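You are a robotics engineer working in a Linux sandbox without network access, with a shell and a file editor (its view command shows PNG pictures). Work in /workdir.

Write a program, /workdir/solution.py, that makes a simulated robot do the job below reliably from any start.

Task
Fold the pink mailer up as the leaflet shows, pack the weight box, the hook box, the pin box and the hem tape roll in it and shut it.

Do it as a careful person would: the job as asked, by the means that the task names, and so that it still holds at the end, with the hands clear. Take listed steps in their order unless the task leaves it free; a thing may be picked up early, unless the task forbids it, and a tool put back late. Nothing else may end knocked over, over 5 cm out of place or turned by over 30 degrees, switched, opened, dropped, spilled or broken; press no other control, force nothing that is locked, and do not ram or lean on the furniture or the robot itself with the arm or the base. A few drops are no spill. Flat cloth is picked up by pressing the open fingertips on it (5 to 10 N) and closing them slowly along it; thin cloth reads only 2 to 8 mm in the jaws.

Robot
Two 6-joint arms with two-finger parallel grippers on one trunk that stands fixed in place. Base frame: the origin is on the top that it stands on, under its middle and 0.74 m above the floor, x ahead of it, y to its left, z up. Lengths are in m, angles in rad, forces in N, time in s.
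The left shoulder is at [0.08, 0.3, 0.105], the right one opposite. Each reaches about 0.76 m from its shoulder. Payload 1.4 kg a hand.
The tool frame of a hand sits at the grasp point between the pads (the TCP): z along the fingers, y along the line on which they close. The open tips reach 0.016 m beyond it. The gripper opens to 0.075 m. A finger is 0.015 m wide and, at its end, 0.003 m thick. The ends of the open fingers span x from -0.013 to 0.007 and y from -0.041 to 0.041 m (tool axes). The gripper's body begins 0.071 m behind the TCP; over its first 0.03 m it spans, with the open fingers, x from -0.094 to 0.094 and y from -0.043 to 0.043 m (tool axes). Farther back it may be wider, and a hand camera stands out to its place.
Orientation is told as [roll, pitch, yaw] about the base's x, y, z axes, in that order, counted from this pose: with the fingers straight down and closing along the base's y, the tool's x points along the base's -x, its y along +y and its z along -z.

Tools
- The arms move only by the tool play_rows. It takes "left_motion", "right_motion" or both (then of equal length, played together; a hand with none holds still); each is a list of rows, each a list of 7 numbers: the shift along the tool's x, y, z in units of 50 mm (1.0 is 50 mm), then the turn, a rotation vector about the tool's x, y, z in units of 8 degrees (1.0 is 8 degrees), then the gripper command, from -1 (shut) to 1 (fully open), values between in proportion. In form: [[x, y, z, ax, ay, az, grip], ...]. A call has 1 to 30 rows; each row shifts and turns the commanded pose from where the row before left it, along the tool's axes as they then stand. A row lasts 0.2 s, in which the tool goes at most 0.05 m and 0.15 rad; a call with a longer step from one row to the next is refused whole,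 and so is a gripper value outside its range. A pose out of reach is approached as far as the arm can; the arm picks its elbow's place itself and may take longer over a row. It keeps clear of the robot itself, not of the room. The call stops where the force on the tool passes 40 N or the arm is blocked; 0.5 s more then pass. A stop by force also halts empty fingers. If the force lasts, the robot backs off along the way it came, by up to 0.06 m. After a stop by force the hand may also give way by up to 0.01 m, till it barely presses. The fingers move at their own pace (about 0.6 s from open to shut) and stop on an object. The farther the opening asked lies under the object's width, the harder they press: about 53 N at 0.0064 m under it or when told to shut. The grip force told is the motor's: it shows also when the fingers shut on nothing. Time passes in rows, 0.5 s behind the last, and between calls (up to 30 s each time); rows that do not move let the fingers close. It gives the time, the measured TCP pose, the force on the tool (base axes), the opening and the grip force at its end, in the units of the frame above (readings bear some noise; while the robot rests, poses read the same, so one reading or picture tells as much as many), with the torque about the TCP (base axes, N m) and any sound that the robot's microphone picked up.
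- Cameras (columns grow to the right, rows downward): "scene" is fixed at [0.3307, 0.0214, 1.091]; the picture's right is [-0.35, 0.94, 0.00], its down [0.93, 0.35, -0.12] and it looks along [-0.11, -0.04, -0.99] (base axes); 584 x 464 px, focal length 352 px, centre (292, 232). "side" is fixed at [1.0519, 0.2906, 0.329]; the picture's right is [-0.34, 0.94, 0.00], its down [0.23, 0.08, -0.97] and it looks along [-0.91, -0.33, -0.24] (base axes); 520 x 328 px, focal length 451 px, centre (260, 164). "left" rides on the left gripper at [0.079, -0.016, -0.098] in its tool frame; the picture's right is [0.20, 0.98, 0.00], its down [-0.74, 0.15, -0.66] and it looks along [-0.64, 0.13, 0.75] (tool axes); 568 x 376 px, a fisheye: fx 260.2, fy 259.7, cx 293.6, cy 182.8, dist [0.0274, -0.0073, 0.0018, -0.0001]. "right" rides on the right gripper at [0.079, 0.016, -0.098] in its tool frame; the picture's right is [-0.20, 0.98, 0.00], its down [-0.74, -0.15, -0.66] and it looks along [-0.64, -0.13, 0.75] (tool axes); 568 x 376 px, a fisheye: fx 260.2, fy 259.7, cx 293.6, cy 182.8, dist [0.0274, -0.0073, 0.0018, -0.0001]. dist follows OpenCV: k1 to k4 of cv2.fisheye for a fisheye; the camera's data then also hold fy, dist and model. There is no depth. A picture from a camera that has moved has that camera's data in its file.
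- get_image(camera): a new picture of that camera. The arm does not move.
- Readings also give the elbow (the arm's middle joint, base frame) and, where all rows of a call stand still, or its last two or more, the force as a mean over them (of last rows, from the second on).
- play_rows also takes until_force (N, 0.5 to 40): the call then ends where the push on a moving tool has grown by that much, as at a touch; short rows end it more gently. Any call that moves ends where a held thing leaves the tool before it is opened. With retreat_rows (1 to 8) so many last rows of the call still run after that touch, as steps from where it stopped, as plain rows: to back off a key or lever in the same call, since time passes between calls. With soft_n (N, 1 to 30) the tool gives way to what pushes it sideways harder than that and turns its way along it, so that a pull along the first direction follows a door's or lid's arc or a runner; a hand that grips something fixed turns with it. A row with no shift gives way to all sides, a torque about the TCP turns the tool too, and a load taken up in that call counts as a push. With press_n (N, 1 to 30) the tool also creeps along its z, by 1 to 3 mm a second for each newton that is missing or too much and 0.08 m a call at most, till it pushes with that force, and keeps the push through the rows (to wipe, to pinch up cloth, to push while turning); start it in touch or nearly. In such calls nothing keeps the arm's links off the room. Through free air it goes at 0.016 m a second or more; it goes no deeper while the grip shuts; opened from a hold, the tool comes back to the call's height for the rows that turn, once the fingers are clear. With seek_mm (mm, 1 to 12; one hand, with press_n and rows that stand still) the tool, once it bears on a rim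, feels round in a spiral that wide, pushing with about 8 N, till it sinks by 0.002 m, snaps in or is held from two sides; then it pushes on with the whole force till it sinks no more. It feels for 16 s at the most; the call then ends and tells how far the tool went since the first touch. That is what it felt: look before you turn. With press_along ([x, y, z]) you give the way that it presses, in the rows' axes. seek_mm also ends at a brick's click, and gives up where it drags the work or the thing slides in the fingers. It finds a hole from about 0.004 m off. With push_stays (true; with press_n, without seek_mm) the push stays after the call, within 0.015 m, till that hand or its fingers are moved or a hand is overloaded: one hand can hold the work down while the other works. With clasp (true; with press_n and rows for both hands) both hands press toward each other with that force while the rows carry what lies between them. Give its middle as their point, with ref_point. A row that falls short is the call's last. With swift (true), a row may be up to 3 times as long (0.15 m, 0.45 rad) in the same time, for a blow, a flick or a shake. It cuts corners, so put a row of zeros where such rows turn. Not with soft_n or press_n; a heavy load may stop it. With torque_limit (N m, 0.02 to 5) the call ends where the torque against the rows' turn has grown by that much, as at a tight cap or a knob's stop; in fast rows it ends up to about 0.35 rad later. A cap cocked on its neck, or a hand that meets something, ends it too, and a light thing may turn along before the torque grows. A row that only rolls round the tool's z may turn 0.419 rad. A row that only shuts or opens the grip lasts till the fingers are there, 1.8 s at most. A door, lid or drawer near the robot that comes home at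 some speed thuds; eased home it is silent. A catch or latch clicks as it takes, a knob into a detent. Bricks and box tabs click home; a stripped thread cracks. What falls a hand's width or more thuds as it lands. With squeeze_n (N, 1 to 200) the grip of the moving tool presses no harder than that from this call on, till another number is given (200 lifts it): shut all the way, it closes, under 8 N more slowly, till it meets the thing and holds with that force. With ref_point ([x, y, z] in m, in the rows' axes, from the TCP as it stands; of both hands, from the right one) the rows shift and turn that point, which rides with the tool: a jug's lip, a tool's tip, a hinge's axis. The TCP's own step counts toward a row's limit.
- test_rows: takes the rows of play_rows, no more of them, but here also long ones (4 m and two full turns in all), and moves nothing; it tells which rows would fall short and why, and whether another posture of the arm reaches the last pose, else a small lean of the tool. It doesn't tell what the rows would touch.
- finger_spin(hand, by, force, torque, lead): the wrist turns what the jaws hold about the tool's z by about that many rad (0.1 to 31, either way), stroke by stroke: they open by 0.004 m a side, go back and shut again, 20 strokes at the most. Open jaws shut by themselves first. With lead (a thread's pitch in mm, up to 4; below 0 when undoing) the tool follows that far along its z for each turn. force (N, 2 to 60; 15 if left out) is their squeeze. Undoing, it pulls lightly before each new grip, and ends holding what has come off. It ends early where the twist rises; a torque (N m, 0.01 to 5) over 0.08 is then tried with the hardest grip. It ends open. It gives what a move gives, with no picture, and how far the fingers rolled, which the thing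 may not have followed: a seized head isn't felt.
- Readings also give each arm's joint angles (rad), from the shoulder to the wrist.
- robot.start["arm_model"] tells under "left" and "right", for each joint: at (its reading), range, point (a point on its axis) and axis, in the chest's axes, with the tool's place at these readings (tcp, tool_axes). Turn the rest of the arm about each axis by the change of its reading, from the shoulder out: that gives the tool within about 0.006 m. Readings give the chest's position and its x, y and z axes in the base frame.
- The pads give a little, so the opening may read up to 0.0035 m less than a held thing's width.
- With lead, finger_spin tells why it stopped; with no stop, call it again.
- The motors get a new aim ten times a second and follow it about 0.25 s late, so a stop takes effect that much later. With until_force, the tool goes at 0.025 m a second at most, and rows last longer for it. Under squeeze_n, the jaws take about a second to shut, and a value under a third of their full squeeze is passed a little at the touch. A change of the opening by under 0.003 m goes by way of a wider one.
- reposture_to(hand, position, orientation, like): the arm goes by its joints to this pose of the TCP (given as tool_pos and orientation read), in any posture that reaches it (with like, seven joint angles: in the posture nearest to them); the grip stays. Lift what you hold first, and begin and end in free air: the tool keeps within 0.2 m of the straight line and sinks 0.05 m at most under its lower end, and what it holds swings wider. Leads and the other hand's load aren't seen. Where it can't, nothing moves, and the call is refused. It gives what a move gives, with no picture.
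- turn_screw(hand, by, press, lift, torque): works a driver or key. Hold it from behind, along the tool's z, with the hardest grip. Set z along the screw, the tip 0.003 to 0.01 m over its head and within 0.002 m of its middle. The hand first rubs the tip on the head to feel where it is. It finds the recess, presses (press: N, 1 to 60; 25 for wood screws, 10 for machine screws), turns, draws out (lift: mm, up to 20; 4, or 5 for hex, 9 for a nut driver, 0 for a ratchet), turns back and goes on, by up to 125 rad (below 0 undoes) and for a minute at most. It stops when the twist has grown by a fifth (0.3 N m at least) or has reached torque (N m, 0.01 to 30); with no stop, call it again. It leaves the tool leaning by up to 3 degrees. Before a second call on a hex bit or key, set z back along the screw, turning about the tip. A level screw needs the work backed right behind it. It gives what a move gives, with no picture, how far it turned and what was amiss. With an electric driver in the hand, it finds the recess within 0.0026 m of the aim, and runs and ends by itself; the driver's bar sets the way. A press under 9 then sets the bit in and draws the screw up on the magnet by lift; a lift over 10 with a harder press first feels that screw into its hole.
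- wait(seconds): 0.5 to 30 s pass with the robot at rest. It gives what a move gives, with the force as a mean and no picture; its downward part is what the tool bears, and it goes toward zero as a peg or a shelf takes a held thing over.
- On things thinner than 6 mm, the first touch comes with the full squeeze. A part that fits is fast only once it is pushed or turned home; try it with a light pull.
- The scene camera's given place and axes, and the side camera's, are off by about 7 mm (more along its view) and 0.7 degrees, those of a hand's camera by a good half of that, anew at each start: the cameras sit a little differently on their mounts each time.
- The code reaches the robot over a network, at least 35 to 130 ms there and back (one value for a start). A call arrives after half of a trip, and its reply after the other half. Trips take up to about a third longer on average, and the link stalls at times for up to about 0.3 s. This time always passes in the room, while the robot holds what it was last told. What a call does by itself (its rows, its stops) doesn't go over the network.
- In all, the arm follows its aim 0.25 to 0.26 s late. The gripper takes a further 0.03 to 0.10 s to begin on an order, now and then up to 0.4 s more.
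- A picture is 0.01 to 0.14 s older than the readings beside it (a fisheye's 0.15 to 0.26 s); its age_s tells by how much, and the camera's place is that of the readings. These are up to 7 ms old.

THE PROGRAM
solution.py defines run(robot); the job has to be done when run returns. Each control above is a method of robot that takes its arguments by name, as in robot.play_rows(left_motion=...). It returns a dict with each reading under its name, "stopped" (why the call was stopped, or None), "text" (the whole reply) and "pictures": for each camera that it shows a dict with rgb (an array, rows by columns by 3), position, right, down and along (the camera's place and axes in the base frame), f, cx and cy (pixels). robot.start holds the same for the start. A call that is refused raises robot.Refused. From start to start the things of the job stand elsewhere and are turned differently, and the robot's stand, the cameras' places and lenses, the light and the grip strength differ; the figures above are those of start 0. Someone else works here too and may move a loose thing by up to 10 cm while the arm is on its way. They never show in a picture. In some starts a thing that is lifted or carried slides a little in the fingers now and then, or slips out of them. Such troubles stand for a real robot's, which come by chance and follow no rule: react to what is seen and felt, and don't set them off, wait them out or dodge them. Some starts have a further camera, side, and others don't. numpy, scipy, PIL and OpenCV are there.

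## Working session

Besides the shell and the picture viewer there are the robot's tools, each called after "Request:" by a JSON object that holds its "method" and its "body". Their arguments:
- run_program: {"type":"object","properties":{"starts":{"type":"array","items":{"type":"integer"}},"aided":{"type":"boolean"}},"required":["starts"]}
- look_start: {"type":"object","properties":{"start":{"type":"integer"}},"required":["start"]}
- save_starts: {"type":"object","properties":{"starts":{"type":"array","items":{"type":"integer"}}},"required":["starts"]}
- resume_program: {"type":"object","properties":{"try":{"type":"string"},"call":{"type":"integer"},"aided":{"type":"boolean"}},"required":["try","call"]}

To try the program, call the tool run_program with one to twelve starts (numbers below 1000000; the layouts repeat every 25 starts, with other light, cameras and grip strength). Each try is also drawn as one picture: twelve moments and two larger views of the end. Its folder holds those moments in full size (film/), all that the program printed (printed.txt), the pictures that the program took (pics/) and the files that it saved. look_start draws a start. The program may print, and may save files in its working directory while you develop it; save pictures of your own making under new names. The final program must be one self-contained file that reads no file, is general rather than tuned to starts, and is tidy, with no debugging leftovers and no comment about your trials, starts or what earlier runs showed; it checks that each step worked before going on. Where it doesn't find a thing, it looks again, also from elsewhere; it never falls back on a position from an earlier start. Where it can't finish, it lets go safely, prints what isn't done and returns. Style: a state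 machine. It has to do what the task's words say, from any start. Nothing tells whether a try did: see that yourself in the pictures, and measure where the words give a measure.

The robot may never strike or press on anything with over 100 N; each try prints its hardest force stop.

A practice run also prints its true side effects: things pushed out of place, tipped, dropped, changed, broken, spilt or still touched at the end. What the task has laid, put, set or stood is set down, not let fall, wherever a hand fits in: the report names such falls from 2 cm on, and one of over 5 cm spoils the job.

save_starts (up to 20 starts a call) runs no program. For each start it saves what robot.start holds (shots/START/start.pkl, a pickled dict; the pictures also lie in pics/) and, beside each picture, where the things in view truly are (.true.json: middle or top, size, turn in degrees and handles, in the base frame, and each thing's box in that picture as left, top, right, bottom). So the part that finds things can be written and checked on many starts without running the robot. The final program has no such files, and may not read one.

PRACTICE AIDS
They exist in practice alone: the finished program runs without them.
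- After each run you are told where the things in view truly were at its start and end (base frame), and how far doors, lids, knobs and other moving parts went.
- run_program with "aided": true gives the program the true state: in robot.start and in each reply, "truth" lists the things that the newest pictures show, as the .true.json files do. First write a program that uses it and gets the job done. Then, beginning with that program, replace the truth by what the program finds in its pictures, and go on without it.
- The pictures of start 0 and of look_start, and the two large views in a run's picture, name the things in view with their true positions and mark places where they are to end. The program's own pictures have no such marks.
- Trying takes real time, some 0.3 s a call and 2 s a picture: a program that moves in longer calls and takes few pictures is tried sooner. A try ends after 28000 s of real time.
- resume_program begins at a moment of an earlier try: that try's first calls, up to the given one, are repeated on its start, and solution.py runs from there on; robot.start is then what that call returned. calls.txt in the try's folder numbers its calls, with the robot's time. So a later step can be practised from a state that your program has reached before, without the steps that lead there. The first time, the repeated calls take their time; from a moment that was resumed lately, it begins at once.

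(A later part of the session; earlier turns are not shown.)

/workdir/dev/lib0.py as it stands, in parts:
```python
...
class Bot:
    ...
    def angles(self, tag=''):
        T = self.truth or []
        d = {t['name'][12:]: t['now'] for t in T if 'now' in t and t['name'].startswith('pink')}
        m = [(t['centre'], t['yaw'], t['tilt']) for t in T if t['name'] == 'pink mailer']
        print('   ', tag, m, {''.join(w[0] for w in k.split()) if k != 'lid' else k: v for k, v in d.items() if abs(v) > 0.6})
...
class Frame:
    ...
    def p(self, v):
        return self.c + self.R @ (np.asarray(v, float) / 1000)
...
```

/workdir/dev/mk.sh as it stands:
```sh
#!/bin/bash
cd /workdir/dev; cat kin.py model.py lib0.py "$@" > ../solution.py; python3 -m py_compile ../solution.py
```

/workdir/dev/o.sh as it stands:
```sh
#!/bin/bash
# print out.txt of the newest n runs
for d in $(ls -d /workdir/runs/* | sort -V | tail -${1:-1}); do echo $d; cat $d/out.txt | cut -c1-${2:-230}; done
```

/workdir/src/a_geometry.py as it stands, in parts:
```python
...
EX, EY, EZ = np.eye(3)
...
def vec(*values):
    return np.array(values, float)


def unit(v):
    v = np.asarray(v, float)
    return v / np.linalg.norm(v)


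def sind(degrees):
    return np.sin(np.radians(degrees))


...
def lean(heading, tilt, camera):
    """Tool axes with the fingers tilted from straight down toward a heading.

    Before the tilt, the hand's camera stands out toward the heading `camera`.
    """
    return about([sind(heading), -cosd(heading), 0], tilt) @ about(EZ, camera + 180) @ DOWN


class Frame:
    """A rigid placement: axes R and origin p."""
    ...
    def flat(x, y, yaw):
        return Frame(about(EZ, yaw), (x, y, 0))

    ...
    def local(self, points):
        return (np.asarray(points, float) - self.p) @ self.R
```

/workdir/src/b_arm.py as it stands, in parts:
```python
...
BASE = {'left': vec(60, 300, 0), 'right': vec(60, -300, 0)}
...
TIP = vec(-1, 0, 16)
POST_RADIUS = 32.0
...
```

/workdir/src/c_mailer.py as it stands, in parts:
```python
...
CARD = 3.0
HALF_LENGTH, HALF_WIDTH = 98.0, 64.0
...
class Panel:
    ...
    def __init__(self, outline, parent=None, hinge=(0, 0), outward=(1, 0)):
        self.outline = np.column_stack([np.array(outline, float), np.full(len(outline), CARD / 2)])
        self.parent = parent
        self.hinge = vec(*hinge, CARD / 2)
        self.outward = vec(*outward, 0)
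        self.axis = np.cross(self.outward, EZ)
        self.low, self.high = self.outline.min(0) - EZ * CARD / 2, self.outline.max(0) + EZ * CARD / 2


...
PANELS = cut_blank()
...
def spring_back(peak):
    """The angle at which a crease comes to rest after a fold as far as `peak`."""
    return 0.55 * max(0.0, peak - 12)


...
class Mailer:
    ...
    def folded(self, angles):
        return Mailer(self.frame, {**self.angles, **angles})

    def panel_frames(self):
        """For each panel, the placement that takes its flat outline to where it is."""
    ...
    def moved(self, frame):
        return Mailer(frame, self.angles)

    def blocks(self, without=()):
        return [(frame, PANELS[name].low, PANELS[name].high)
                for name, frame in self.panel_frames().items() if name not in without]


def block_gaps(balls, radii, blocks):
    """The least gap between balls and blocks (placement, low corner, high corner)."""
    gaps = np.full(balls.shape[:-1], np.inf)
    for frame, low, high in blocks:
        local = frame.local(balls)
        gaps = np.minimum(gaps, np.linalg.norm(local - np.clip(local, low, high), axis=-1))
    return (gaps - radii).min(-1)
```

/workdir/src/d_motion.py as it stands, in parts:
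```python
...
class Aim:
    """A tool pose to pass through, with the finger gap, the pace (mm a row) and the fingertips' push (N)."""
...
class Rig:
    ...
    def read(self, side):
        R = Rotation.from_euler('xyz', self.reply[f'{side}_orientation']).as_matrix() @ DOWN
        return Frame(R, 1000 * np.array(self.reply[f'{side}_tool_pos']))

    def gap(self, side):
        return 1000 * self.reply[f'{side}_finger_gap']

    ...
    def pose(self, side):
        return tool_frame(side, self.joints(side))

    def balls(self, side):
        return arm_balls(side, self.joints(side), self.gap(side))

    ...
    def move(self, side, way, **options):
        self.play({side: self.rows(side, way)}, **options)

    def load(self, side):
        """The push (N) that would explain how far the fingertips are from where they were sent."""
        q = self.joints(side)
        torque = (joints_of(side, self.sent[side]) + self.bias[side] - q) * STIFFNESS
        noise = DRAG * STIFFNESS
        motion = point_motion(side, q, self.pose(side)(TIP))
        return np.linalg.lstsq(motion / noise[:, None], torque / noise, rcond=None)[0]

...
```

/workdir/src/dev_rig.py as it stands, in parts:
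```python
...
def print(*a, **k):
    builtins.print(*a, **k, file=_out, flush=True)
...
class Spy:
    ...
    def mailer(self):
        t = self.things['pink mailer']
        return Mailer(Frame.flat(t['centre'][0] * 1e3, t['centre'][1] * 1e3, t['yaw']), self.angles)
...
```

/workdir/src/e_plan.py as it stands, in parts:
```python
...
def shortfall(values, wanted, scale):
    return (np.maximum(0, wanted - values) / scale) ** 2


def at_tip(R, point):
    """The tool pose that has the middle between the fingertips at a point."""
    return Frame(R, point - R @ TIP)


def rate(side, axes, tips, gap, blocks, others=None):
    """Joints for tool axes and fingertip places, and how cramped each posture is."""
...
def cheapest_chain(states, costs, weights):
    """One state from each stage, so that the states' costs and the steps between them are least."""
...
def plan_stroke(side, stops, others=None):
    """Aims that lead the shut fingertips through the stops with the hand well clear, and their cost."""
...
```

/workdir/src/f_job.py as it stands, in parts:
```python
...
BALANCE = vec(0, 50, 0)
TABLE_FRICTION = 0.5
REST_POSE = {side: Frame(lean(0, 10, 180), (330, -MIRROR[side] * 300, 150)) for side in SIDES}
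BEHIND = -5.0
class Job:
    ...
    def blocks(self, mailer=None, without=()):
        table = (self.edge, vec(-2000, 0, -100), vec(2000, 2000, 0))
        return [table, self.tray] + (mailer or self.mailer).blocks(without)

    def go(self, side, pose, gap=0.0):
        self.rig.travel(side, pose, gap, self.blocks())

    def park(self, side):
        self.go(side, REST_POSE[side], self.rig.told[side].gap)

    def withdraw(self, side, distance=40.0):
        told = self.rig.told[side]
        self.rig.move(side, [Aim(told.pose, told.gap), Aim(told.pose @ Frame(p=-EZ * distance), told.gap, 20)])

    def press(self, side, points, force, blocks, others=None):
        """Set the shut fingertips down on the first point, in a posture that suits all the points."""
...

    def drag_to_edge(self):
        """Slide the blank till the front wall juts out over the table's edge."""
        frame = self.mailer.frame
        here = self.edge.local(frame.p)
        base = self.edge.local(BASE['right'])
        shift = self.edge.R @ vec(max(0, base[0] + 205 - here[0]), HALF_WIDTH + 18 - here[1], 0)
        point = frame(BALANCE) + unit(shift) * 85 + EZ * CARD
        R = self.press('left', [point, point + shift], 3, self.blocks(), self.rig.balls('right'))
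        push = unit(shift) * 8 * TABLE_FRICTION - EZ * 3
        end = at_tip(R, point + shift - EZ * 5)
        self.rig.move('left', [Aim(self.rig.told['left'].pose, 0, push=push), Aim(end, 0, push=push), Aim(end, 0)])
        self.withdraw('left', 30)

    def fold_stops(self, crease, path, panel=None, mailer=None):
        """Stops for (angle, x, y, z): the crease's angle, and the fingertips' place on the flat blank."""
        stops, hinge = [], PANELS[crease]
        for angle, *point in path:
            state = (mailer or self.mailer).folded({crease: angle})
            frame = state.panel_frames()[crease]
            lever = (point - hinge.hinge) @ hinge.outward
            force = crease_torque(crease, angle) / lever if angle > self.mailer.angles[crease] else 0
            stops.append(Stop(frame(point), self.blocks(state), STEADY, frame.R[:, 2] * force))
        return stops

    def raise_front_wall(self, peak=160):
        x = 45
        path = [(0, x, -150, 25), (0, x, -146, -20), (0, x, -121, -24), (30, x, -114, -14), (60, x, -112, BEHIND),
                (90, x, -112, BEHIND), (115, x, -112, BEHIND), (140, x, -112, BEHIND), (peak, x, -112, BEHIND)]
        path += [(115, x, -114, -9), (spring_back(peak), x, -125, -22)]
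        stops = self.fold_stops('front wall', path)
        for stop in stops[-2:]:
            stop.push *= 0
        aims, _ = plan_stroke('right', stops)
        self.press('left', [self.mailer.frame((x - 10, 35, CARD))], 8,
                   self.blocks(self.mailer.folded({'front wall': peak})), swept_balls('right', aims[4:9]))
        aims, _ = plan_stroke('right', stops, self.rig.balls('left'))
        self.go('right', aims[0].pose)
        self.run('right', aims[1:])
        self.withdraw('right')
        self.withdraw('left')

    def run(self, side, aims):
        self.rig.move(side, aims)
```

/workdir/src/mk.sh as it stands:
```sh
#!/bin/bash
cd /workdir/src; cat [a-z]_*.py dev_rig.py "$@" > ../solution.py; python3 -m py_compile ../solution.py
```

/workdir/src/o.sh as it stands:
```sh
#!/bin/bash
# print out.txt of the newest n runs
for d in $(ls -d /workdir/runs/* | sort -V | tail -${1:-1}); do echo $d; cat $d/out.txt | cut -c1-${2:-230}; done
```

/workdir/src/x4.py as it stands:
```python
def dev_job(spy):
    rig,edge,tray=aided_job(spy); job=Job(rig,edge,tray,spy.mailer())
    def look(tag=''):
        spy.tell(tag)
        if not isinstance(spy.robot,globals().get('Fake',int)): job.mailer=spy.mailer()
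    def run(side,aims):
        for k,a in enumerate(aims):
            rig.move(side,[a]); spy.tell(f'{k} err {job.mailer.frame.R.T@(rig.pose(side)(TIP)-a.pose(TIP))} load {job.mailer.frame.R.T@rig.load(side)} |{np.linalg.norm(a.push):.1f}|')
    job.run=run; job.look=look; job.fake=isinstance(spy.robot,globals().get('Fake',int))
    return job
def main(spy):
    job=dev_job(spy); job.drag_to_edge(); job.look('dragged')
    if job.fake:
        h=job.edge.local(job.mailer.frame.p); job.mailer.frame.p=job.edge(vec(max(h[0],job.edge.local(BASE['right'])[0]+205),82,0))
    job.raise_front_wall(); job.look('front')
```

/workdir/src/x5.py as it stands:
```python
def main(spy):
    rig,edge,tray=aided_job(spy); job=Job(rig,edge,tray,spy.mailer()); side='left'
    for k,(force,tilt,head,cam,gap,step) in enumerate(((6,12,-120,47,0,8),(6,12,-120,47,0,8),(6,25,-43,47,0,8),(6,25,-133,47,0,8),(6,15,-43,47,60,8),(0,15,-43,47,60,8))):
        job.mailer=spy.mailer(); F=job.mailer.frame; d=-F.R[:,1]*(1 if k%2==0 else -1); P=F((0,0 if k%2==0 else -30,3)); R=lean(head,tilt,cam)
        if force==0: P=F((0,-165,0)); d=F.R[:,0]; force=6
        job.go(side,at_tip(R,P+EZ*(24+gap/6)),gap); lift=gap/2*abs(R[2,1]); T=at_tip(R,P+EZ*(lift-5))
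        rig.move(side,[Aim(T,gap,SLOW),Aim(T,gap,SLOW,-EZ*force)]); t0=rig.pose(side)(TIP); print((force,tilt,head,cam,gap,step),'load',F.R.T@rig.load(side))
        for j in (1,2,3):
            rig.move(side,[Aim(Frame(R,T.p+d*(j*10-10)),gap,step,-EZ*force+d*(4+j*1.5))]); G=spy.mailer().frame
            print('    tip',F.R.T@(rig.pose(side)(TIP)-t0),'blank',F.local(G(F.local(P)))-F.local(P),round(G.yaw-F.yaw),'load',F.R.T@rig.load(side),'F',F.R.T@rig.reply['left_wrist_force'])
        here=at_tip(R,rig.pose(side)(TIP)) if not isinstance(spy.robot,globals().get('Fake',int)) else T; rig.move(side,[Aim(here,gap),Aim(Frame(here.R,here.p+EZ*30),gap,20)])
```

```bash
cd /workdir/src; ./o.sh 1 170
```

```text
/workdir/runs/027_start4
(6, 12, -120, 47, 0, 8) load [ -0.5  -0.9 -10.4]
    tip [-0.6 -5.8  0.3] blank [ 0.  -2.8  0. ] 0 load [-0.5 -5.7 -9.6] F [-0.   4.5 12.5]
    tip [ -3.7 -52.3   2.6] blank [  0.  -15.6   0. ] 0 load [ 0.2 -1.2 -1.4] F [ 1.2  2.8 -0.6]
    tip [ -4.  -77.4   9.4] blank [  0.  -15.6   0. ] 0 load [ 0.1 -1.3 -2. ] F [-0.6  0.6  0.2]
(6, 12, -120, 47, 0, 8) load [ -0.3  -0.8 -10.1]
    tip [ 0.2  2.9 -0. ] blank [0. 0. 0.] 0 load [ -0.3   4.3 -10.6] F [ 0.3 -4.9 11.1]
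    tip [ 1.1 17.4 -0.1] blank [0.  9.9 0. ] 0 load [-0.3  5.6 -8.3] F [-1.3 -4.5  8.8]
    tip [ 1.6 36.7 -0.3] blank [ 0.  22.6  0. ] 0 load [-0.1  6.1 -9.4] F [ 0.  -5.9 10.8]
(6, 25, -43, 47, 0, 8) load [ 0.2 -1.1 -6.8]
    tip [ -5.8 -13.9   1.5] blank [-1.4 -2.8  0. ] 0 load [-0.  -2.2 -3.3] F [1.3 3.2 2.1]
    tip [-10.4 -34.7   6.2] blank [-0.7 -3.5  0. ] 0 load [ 0.  -1.5 -1.9] F [ 0.7  0.7 -0.2]
    tip [-14.  -54.8  12.9] blank [-0.7 -3.5  0. ] 0 load [ 0.2 -2.1 -2.4] F [-0.4  2.5  0.4]
(6, 25, -133, 47, 0, 8) load [ -1.   -0.9 -10. ]
    tip [-1.   3.6 -0.1] blank [0. 0. 0.] 0 load [ -0.9   4.2 -10.2] F [ 0.5 -3.   9.3]
    tip [-1.1 21.4  0.1] blank [-0.7 10.6  0. ] 0 load [-1.   5.3 -9.5] F [ 1.1 -6.3  7.4]
    tip [-0.1 38.8 -0.4] blank [-0.7 21.9  0. ] 0 load [ -1.3   6.2 -10.3] F [-0.1 -6.6 10.6]
(6, 15, -43, 47, 60, 8) load [ 0.6 -1.  -7.5]
    tip [ 0.2 -5.4  1. ] blank [-0.7 -2.1  0. ] 0 load [ 0.1 -5.3 -5.9] F [-0.6  3.6  4. ]
    tip [ -7.9 -44.4   8. ] blank [-0.7 -9.2  0. ] 0 load [-0.3 -0.9 -0.6] F [-0.2 -0.5  0.7]
    tip [-11.9 -63.2  12. ] blank [-0.7 -9.2  0. ] 0 load [ 0.2 -0.7 -0.6] F [-0.6  2.1 -0.6]
(6, 15, -43, 47, 60, 8) load [ 0.3 -1.6 -9.2]
    tip [3.1 0.  0.3] blank [0. 0. 0.] 0 load [ 5.4 -1.7 -9.3] F [-5.9  0.7  7.6]
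    tip [ 6.3 -0.1  0.8] blank [0. 0. 0.] 0 load [ 7.5 -1.2 -8.3] F [-9.  -0.6  8.1]
    tip [23.   2.2  0.1] blank [0. 0. 0.] 0 load [ 8.1 -1.1 -7.8] F [-7.6 -0.9  8.1]
```

```bash
cd /workdir/src
python3 - <<'E'
s=open('f_job.py').read()
a=s.index("    def drag_to_edge"); b=s.index("    def fold_stops")
s=s[:a]+'''    def drag_to_edge(self):
        """Slide the blank till the front wall juts out over the table's edge."""
        here, base = self.edge.local(self.mailer.frame.p), self.edge.local(BASE['right'])
        goal = self.edge(vec(max(here[0], base[0] + 207), HALF_WIDTH + 16, 0))
        for attempt in range(4):
            shift = goal - self.mailer.frame.p
            if np.linalg.norm(shift) < 9:
                return
            way = unit(shift)
            point = self.mailer.frame(BALANCE) + way * 60 + EZ * CARD
            R = self.press('left', [point, point + shift], 7, self.blocks(), self.rig.balls('right'))
            push = way * 10 * FRICTION - EZ * 7
            self.rig.move('left', [Aim(at_tip(R, point - EZ * 5), 0, push=push)])
            while (goal - self.mailer.frame.p) @ way > 4 and self.mailer.frame.local(point)[1] > -58:
                point = point + way * min(40, 1.3 * (goal - self.mailer.frame.p) @ way + 3)
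                self.rig.move('left', [Aim(at_tip(R, point - EZ * 5), 0, 6, push)])
                self.look(f"tip {self.rig.pose('left')(TIP) - point} load {self.rig.load('left')}")
            self.rig.move('left', [Aim(self.rig.told['left'].pose, 0, push=-EZ * 3)])
            self.withdraw('left', 30)
            self.look()

'''+s[b:]
s=s.replace("TABLE_FRICTION = 0.5","FRICTION = 0.6")
open('f_job.py','w').write(s)
s=open('x4.py').read()
a=s.index("def main")
open('dev_job.py','w').write(s[:a])
open('x4.py','w').write('''def main(spy):
    job=dev_job(spy)
    if job.fake:
        h=job.edge.local(job.mailer.frame.p); goal=job.edge(vec(max(h[0],job.edge.local(BASE['right'])[0]+207),80,0))
        def look(tag=''): d=goal-job.mailer.frame.p; job.mailer.frame.p=job.mailer.frame.p+d*min(1,24/(np.linalg.norm(d)+1e-6))
        job.look=look
    job.drag_to_edge(); job.look('dragged')
    job.raise_front_wall(); job.look('front')
''')
E
sed -i 's/dev_rig.py "\$@"/dev_rig.py dev_job.py "$@"/' mk.sh; ./mk.sh x4.py; python3 fake.py 0 | grep -v ' err \|stroke'
```

```text
   press left 0 12>0 c-167
   press left 0 12>-120 c47
robot time 44 cpu 3.2
```

Request:
{"method": "run_program", "body": {"starts": [0], "aided": true}}

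```text
start 0: the program ran to its end; ended at 47 s after 24 calls; force stops 0; side effects: none; picture: runs/028_start0/film.png
truly, at the start (base frame, m): pink mailer middle [0.092, -0.106, 0.002], turned 45.0 degrees; weight box middle [0.339, 0.238, 0.014], turned -42.0 degrees; pink mailer inside top [0.089, -0.103, 0.003], turned 45.0 degrees; hook box middle [0.41, 0.164, 0.015], turned -49.0 degrees; pin box middle [0.395, 0.292, 0.014], turned -44.0 degrees; hem tape roll middle [0.466, 0.219, 0.015], turned -46.0 degrees; notions order tray middle [0.402, 0.228, 0.005], turned -46.0 degrees; bobbin cover middle [0.481, 0.403, 0.018], turned 45.0 degrees; thread guide post middle [0.431, 0.445, 0.027], turned 45.0 degrees; bobbin case middle [0.544, 0.332, 0.007], turned 45.0 degrees; pin rack middle [0.484, 0.442, 0.009], turned 45.0 degrees; spool felt middle [0.528, 0.45, 0.015], turned 45.0 degrees; spool pin middle [0.481, 0.495, 0.051], turned 45.0 degrees; wound bobbin middle [0.594, 0.382, 0.006], turned 45.0 degrees; hem guide middle [0.629, 0.31, 0.008], turned 45.0 degrees; pink mailer right front ear middle [0.247, -0.086, 0.002], turned to -0.0 degrees (shut 90.0, open 0.0)
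truly, at the end (base frame, m): pink mailer middle [0.189, -0.143, 0.002], turned 45.0 degrees; weight box middle [0.339, 0.238, 0.014], turned -42.0 degrees; pink mailer inside top [0.186, -0.14, 0.003], turned 45.0 degrees; hook box middle [0.41, 0.164, 0.015], turned -49.0 degrees; pin box middle [0.395, 0.292, 0.014], turned -44.0 degrees; hem tape roll middle [0.466, 0.219, 0.015], turned -46.0 degrees; pink mailer front wall middle [0.241, -0.196, 0.032], turned to 70.1 degrees (shut 90.0, open 0.0); pink mailer back wall middle [0.121, -0.074, 0.002], turned to 0.0 degrees (shut 90.0, open 0.0); pink mailer right outer wall middle [0.282, -0.051, 0.002], turned to 0.1 degrees (shut 90.0, open 0.0); pink mailer right back ear middle [0.21, 0.012, 0.002], turned to 0.1 degrees (shut 90.0, open 0.0); pink mailer right front ear middle [0.33, -0.11, 0.031], turned to -1.1 degrees (shut 90.0, open 0.0); pink mailer right wall top middle [0.308, -0.026, 0.002], turned to -0.0 degrees (shut 90.0, open 0.0); pink mailer left front ear middle [0.153, -0.283, 0.031], turned to -1.1 degrees (shut 90.0, open 0.0); pink mailer right inner wall middle [0.333, -0.001, 0.002], turned to -0.0 degrees (shut 90.0, open 0.0); pink mailer lid middle [0.054, -0.006, 0.002], turned to -0.0 degrees (shut 90.0, open 0.0); pink mailer right lid wing middle [0.133, 0.072, 0.002], turned to 0.0 degrees (shut 90.0, open 0.0)
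truly, parts that move: pink mailer right front ear turns from 90 (shut) to 0 (open) degrees: -0 at the start, -5.2 to -0 on the way, -1.1 at the end; pink mailer front wall turns from 90 (shut) to 0 (open) degrees: 0 at the start, 0 to 137.8 on the way, 70.1 at the end; pink mailer back wall turns from 90 (shut) to 0 (open) degrees: -0 at the start, -0 to 6.5 on the way, 0 at the end; pink mailer right outer wall turns from 90 (shut) to 0 (open) degrees: 0 at the start, 0 to 0.9 on the way, 0.1 at the end; pink mailer right back ear turns from 90 (shut) to 0 (open) degrees: 0 at the start, 0 to 0.1 on the way, 0.1 at the end; pink mailer right wall top turns from 90 (shut) to 0 (open) degrees: 0 at the start, 0 to 0 on the way, -0 at the end; pink mailer left outer wall turns from 90 (shut) to 0 (open) degrees: 0 at the start, 0 to 0 on the way, 0 at the end; pink mailer left front ear turns from 90 (shut) to 0 (open) degrees: -0 at the start, -5.2 to -0 on the way, -1.1 at the end
```

```bash
cd /workdir/src; ./o.sh 1 170 | grep -v stroke
```

```text
/workdir/runs/028_start0
   press left 0 12>0 c-167
  [4 t=10] tip [ 9.5 -6.2 -2.4] load [ 4.3 -1.4 -7.6] [124, -120, 2] 45.0 tilt 0 
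  [5 t=12] tip [11.3 -8.2 -2.6] load [ 4.  -1.3 -7.3] [153, -132, 2] 45.0 tilt 0 
  [6 t=14] tip [13.1 -9.2 -2.8] load [ 3.8 -1.  -6.9] [181, -143, 2] 45.0 tilt 0 
  [7 t=15] tip [15.1 -9.7 -2.8] load [ 3.5 -0.9 -6.8] [196, -149, 2] 45.0 tilt 0 
  [9 t=17]  [194, -148, 2] 45.0 tilt 0 
  [9 t=17] dragged [194, -148, 2] 45.0 tilt 0 
   press left 0 12>-120 c47
  [13 t=33] 0 err [-0.5  0.1  0.3] load [ 0.8  1.5 -1.6] |0.0| [194, -148, 2] 45.0 tilt 0 
  [14 t=34] 1 err [-2.1  0.6 -1.3] load [ 0.8  0.9 -0.6] |0.0| [194, -148, 2] 45.0 tilt 0 
  [15 t=36] 2 err [-0.4 -1.2 -4.4] load [-0.1  0.9  3.1] |1.7| [194, -147, 7] 45.0 tilt 5 fw=12 bw=5
  [16 t=37] 3 err [ 2.1 -8.7 -3.8] load [0.1 6.  0.8] |3.0| [194, -147, 9] 46.0 tilt 6 fw=35 bw=6
  [17 t=38] 4 err [ 1.3 -6.2 -5.3] load [0.5 6.2 0.1] |4.2| [190, -144, 5] 45.0 tilt 3 fw=66 bw=3
  [18 t=39] 5 err [ 0.3 -4.3 -6.7] load [ 0.2  5.6 -0.7] |5.2| [189, -143, 2] 45.0 tilt 0 fw=97
  [19 t=40] 6 err [ 0.3 -1.7 -3.9] load [ 0.1  4.3 -3.6] |6.3| [189, -143, 2] 45.0 tilt 0 fw=124
  [20 t=42] 7 err [ 1.1 -4.3  1.5] load [ 1.8  5.9 -9.7] |7.1| [189, -143, 2] 45.0 tilt 0 fw=138 lfe=-5 rfe=-5
  [21 t=43] 8 err [ 1.4 -4.5 -1.6] load [-0.2  0.1  1.1] |0.0| [189, -143, 2] 45.0 tilt 0 fw=98
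  [22 t=45] 9 err [ 0.2  0.6 -0.1] load [-0.8 -1.2  1.3] |0.0| [189, -143, 2] 45.0 tilt 0 fw=70
  [24 t=47] front [189, -143, 2] 45.0 tilt 0 fw=70
```

```bash
cd /workdir/src
python3 - <<'E'
s=open('c_mailer.py').read()
s=s.replace('''    def blocks(self, without''','''    def rim_points(self):
        return np.vstack([frame(PANELS[name].rim) for name, frame in self.panel_frames().items()])

    def blocks(self, without''')
s=s.replace('''        self.parent = parent
''','''        self.rim = np.vstack([np.linspace(a, b, int(np.linalg.norm(b - a) / 30) + 1, endpoint=False)
                              for a, b in zip(self.outline, np.roll(self.outline, -1, 0))])
        self.parent = parent
''')
open('c_mailer.py','w').write(s)
s=open('f_job.py').read()
s=s.replace("def raise_front_wall(self, peak=160)","def raise_front_wall(self, peak=142)").replace("(115, x, -112, BEHIND), (140, x, -112, BEHIND), (peak","(115, x, -112, BEHIND), (peak").replace("(x - 10, 35, CARD)","(x - 10, 15, CARD)").replace("aims[4:9]","aims[4:8]")
s=s.replace("(115, x, -114, -9)","(105, x, -114, -9)")
s=s.replace('''    def run(self, side, aims):''','''    def crowding(self, mailer, centres, yaw):
        """How badly the mailer would fit at each centre: clear of the tray and the robot, and safe on the table."""
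        turned = Frame.flat(0, 0, yaw)
        points = mailer.moved(turned).rim_points() + centres[:, None]
        raised = points[:, points[0, :, 2] > 12, :2]
        robot = np.min([np.linalg.norm(raised - foot[:2], axis=-1).min(1) - radius
                        for foot, radius in ((vec(0, 0), POST_RADIUS), (BASE['left'], 42), (BASE['right'], 42))], 0)
        tray = block_gaps(points, 0, [self.tray])
        inside = np.minimum(*(self.edge.local(centres + turned(point))[:, 1] for point in (vec(0, -20, 0), BALANCE)))
        return shortfall(robot, 25, 4) + shortfall(tray, 14, 2.5) + shortfall(inside, 42, 3)

    def way_to(self, centre, yaw):
        """Places through which the mailer can turn to a yaw and get as near to a centre as there is room for."""
        start = self.mailer.frame
        sweep = (yaw - start.yaw + 90) % 360 - 90
        yaws = start.yaw + np.linspace(0, sweep, int(abs(sweep) / 15) + 2)
        grid = np.mgrid[-140:141:10, -140:141:10, 0:1].reshape(3, -1).T + vec(*centre, 0)
        grid = grid[self.edge.local(grid)[:, 1] > 40]
        away = ((grid[:, :2] - centre) ** 2).sum(1)
        costs = [self.crowding(self.mailer, grid, one) + away / (20 if one == yaws[-1] else 120) ** 2 for one in yaws[1:]]
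        chain, cost = cheapest_chain([start.p[None]] + [grid] * len(costs), [np.zeros(1)] + costs, 1 / 25)
        print('   way', round(cost), [(*grid[k, :2].astype(int).tolist(), round(c[k])) for k, c in zip(chain[1:], costs)])
        return [start] + [Frame.flat(*grid[k, :2], one) for k, one in zip(chain[1:], yaws[1:])]

    def handle_grips(self, ends=(-1, 1), tilts=(-24, -12, 0, 12, 24, 36)):
        """Grips on the upright front wall, in the mailer's frame; a positive tilt leans the hand toward the nearer end."""
        return [at_tip(lean(90 + 90 * end, tilt, camera), vec(end * 50, -HALF_WIDTH, 36))
                for end in ends for tilt in tilts for camera in (0, 180)]

    def grip_costs(self, side, grips, frames, others=None):
        """How cramped each grip is with the mailer at each of the places."""
        costs = []
        for frame in frames:
            blocks = self.blocks(self.mailer.moved(frame), without=('front wall',))
            axes, tips = np.array([frame.R @ grip.R for grip in grips]), frame([grip(TIP) for grip in grips])
            costs.append(rate(side, axes, tips, 20, blocks, others)[1])
        return np.array(costs)

    def take_handle(self, side, grip):
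        """Grip the front wall, which stands it upright."""
        lean_out = (90 - self.mailer.angles['front wall'])
        pose = self.mailer.frame @ Frame(p=-EY * 45 * sind(lean_out)) @ grip
        self.go(side, pose @ Frame(p=-EZ * 48), 48)
        self.rig.move(side, [Aim(pose, 48, 12)])
        self.rig.move(side, [Aim(pose, 22), Aim(pose, 10), Aim(pose, 0), Aim(pose, 0), Aim(self.mailer.frame @ grip, 0, 6)])
        print('   gap', self.rig.gap(side))
        self.mailer = self.mailer.folded({'front wall': 90})

    def carry(self, side, grip, frames):
        raised = [Aim(Frame(p=EZ * 2) @ frame @ grip, 0, 18) for frame in frames]
        self.rig.move(side, raised + [Aim(frames[-1] @ grip, 0)])
        self.mailer = self.mailer.moved(frames[-1])

    def let_go(self, side, gap=45.0):
        pose = self.rig.told[side].pose
        pose = Frame(p=-self.mailer.frame.R[:, 1] * 8) @ pose
        self.rig.move(side, [Aim(pose, gap), Aim(pose, gap), Aim(pose, gap), Aim(pose @ Frame(p=-EZ * 50), gap, 20)])

    def turn_round(self):
        """Turn the blank by its front wall till the lid points away from the robot, where it has room to rise."""
        frames = self.way_to(vec(215, -105), 270)
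        first, second = self.handle_grips(), self.handle_grips((-1,), (24,))
        early = np.cumsum(self.grip_costs('right', first, frames), 0)
        late = np.cumsum(self.grip_costs('left', second, frames[::-1]), 0)[::-1]
        swap = (early.min(1) + late.min(1)).argmin()
        print('   swap', swap, early.min(1).round(), late.min(1).round())
        self.park('left')
        grip = first[early[swap].argmin()]
        self.take_handle('right', grip)
        self.carry('right', grip, frames[:swap + 1])
        self.look('carried')
        self.let_go('right')
        self.park('right')
        self.look('let go')
        grip = second[late[swap].argmin()]
        self.take_handle('left', grip)
        self.carry('left', grip, frames[swap:])

    def raise_back_wall(self, peak=142):
        x = 50
        path = [(0, 168, 210, 25), (0, 160, 210, -20), (0, 128, 208, -24), (22, 122, 200, -16), (42, 105, 175, -14),
                (58, 75, 135, -12), (72, x, 114, BEHIND), (95, x, 112, BEHIND), (118, x, 112, BEHIND),
                (peak, x, 112, BEHIND), (105, x, 114, -9), (75, 100, 130, -25), (spring_back(peak) - 8, 165, 150, -30)]
        stops = self.fold_stops('back wall', path)
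        for stop in stops[-3:]:
            stop.push *= 0
        aims, _ = plan_stroke('right', stops, self.rig.balls('left'))
        self.go('right', aims[0].pose)
        self.run('right', aims[1:])
        self.withdraw('right')

    def run(self, side, aims):''')
open('f_job.py','w').write(s)
s=open('dev_job.py').read()
s=s.replace("job=Job(rig,edge,tray,spy.mailer())","job=Job(rig,edge,tray,spy.mailer())")
open('dev_job.py','w').write(s)
E
cat > x4.py <<'E'
def main(spy):
    job=dev_job(spy)
    if job.fake:
        h=job.edge.local(job.mailer.frame.p); job.mailer.frame.p=job.edge(vec(max(h[0],job.edge.local(BASE['right'])[0]+207),80,0))
    job.drag_to_edge(); job.look('dragged')
    job.raise_front_wall(); job.look('front')
    if job.fake: job.mailer=job.mailer.folded({'front wall':70})
    job.turn_round(); job.look('turned'); job.raise_back_wall(); job.look('back')
E
./mk.sh x4.py; python3 fake.py 0 18 4 11 8 | grep -v ' err \|^  \[\|press\|gap 0' | cut -c1-330
```

```text
   stroke right 4 [0, 0, 0, 0, 0, 0, 0, 0, 0, 0] ['48>108 c-149', '48>108 c-149', '48>108 c-149', '48>108 c-149', '48>108 c-149', '48>108 c-149', '48>108 c-149', '48>108 c-149', '48>108 c-149', '48>90 c-154']
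   stroke right 4 [0, 0, 0, 0, 0, 0, 0, 0, 0, 0] ['48>108 c-149', '48>108 c-149', '48>108 c-149', '48>108 c-149', '48>108 c-149', '48>108 c-149', '48>108 c-149', '48>108 c-149', '48>108 c-149', '48>90 c-154']
   way 1 [(205, -135, 0), (215, -125, 0), (215, -115, 0), (215, -105, 0), (215, -105, 0), (215, -105, 0), (215, -105, 0), (215, -105, 0), (215, -105, 0), (215, -105, 0), (215, -105, 0), (215, -105, 0), (215, -105, 0), (215, -105, 0), (215, -105, 0), (215, -105, 0)]
   swap 11 [ 0.  0.  0.  0.  0.  0.  0.  0.  0.  0.  1. 73. inf inf inf inf inf] [inf inf inf inf inf inf inf inf inf inf inf  0.  0.  0.  0.  0.  0.]
   FAKE: robot gap 17, table gap 103
   FAKE: robot gap 14, table gap 100
   FAKE: robot gap 3, table gap 102
   FAKE: robot gap 14, table gap 154
   stroke right 56 [0, 0, 2, 6, 5, 6, 5, 2, 1, 0, 0, 0, 0] ['48>72 c-176', '48>72 c-176', '48>72 c-176', '24>59 c-145', '24>29 c-117', '24>29 c-93', '24>29 c-93', '48>108 c-149', '48>108 c-149', '48>108 c-149', '60>105 c-166', '60>90 c173', '60>75 c166']
robot time 93 cpu 5.8
   stroke right 4 [0, 0, 0, 0, 0, 0, 0, 0, 0, 0] ['48>108 c-149', '48>108 c-149', '48>108 c-149', '48>108 c-149', '48>108 c-149', '48>108 c-149', '48>108 c-149', '48>108 c-149', '48>108 c-149', '48>90 c-154']
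   stroke right 4 [0, 0, 0, 0, 0, 0, 0, 0, 0, 0] ['48>108 c-149', '48>108 c-149', '48>108 c-149', '48>108 c-149', '48>108 c-149', '48>108 c-149', '48>108 c-149', '48>108 c-149', '48>108 c-149', '48>90 c-154']
   way 1 [(205, -135, 0), (205, -125, 0), (205, -115, 0), (205, -115, 0), (205, -115, 0), (205, -115, 0), (205, -115, 0), (205, -115, 0), (205, -115, 0), (205, -115, 0), (205, -115, 0), (205, -115, 0), (205, -115, 0), (205, -115, 0), (215, -115, 0), (215, -105, 0)]
   swap 11 [  0.   0.   0.   0.   0.   0.   0.   0.   0.   0.   2. 106.  inf  inf  inf  inf  inf] [inf inf inf inf inf inf inf inf inf inf inf  0.  0.  0.  0.  0.  0.]
   FAKE: robot gap 10, table gap 103
   FAKE: robot gap 6, table gap 100
   FAKE: robot gap 1, table gap 102
   FAKE: robot gap 8, table gap 154
   stroke right 56 [0, 0, 2, 6, 5, 6, 5, 2, 1, 0, 0, 0, 0] ['48>72 c-176', '48>72 c-176', '48>72 c-176', '24>59 c-145', '24>29 c-117', '24>29 c-93', '24>29 c-93', '48>108 c-149', '48>108 c-149', '48>108 c-149', '60>105 c-166', '60>90 c173', '60>75 c166']
robot time 93 cpu 5.0
   stroke right 5 [1, 0, 0, 0, 0, 0, 0, 0, 0, 0] ['48>108 c-149', '48>108 c-149', '48>108 c-149', '48>108 c-149', '48>108 c-149', '48>108 c-149', '48>108 c-149', '48>108 c-149', '48>108 c-149', '48>108 c-149']
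   stroke right 5 [1, 0, 0, 0, 0, 0, 0, 0, 0, 0] ['48>108 c-149', '48>108 c-149', '48>108 c-149', '48>108 c-149', '48>108 c-149', '48>108 c-149', '48>108 c-149', '48>108 c-149', '48>108 c-149', '48>108 c-149']
   FAKE: robot gap 149, table gap 7
   way 4 [(285, -45, 1), (275, -55, 0), (265, -65, 0), (255, -75, 0), (245, -85, 0), (235, -95, 0), (225, -105, 0), (215, -105, 0), (215, -105, 0), (215, -105, 0), (215, -105, 0), (215, -105, 0), (215, -105, 0), (215, -105, 0), (215, -105, 0), (215, -105, 0)]
   swap 0 [ 0.  0.  0.  0.  0.  0.  0.  0.  0.  0.  2. inf inf inf inf inf inf] [inf inf inf inf inf inf inf inf inf inf inf  0.  0.  0.  0.  0.  0.]Traceback (most recent call last):
  File "/workdir/src/fake.py", line 36, in <module>
    f=Fake(load_start(a)); t=time.time(); main(Spy(f)); print('robot time',round(f.r['t']),'cpu',round(time.time()-t,1))
                                          ~~~~^^^^^^^^
  File "<string>", line 867, in main
  File "<string>", line 780, in turn_round
  File "<string>", line 747, in take_handle
  File "<string>", line 636, in go
  File "<string>", line 538, in travel
  File "<string>", line 525, in travel_rows
Trouble: a pose is out of the left arm's reach
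```

```bash
cd /workdir; ls src; wc -l src/*.py
```

```text
a_geometry.py
b_arm.py
c_mailer.py
calib.pkl
calib2.pkl
d_motion.py
dev_job.py
dev_rig.py
e_plan.py
f_job.py
fake.py
lg.py
mk.sh
o.sh
out.txt
t.py
v0.py
v1.py
v2.py
v3.py
v4.py
v5.py
x1.py
x2.py
x3.py
x4.py
x5.py
   98 src/a_geometry.py
  129 src/b_arm.py
  113 src/c_mailer.py
  198 src/d_motion.py
   10 src/dev_job.py
   52 src/dev_rig.py
   78 src/e_plan.py
  181 src/f_job.py
   36 src/fake.py
    9 src/lg.py
    6 src/t.py
   70 src/v0.py
    9 src/v1.py
   29 src/v2.py
   36 src/v3.py
    4 src/v4.py
   27 src/v5.py
   22 src/x1.py
   17 src/x2.py
   20 src/x3.py
    8 src/x4.py
   11 src/x5.py
 1163 total
```

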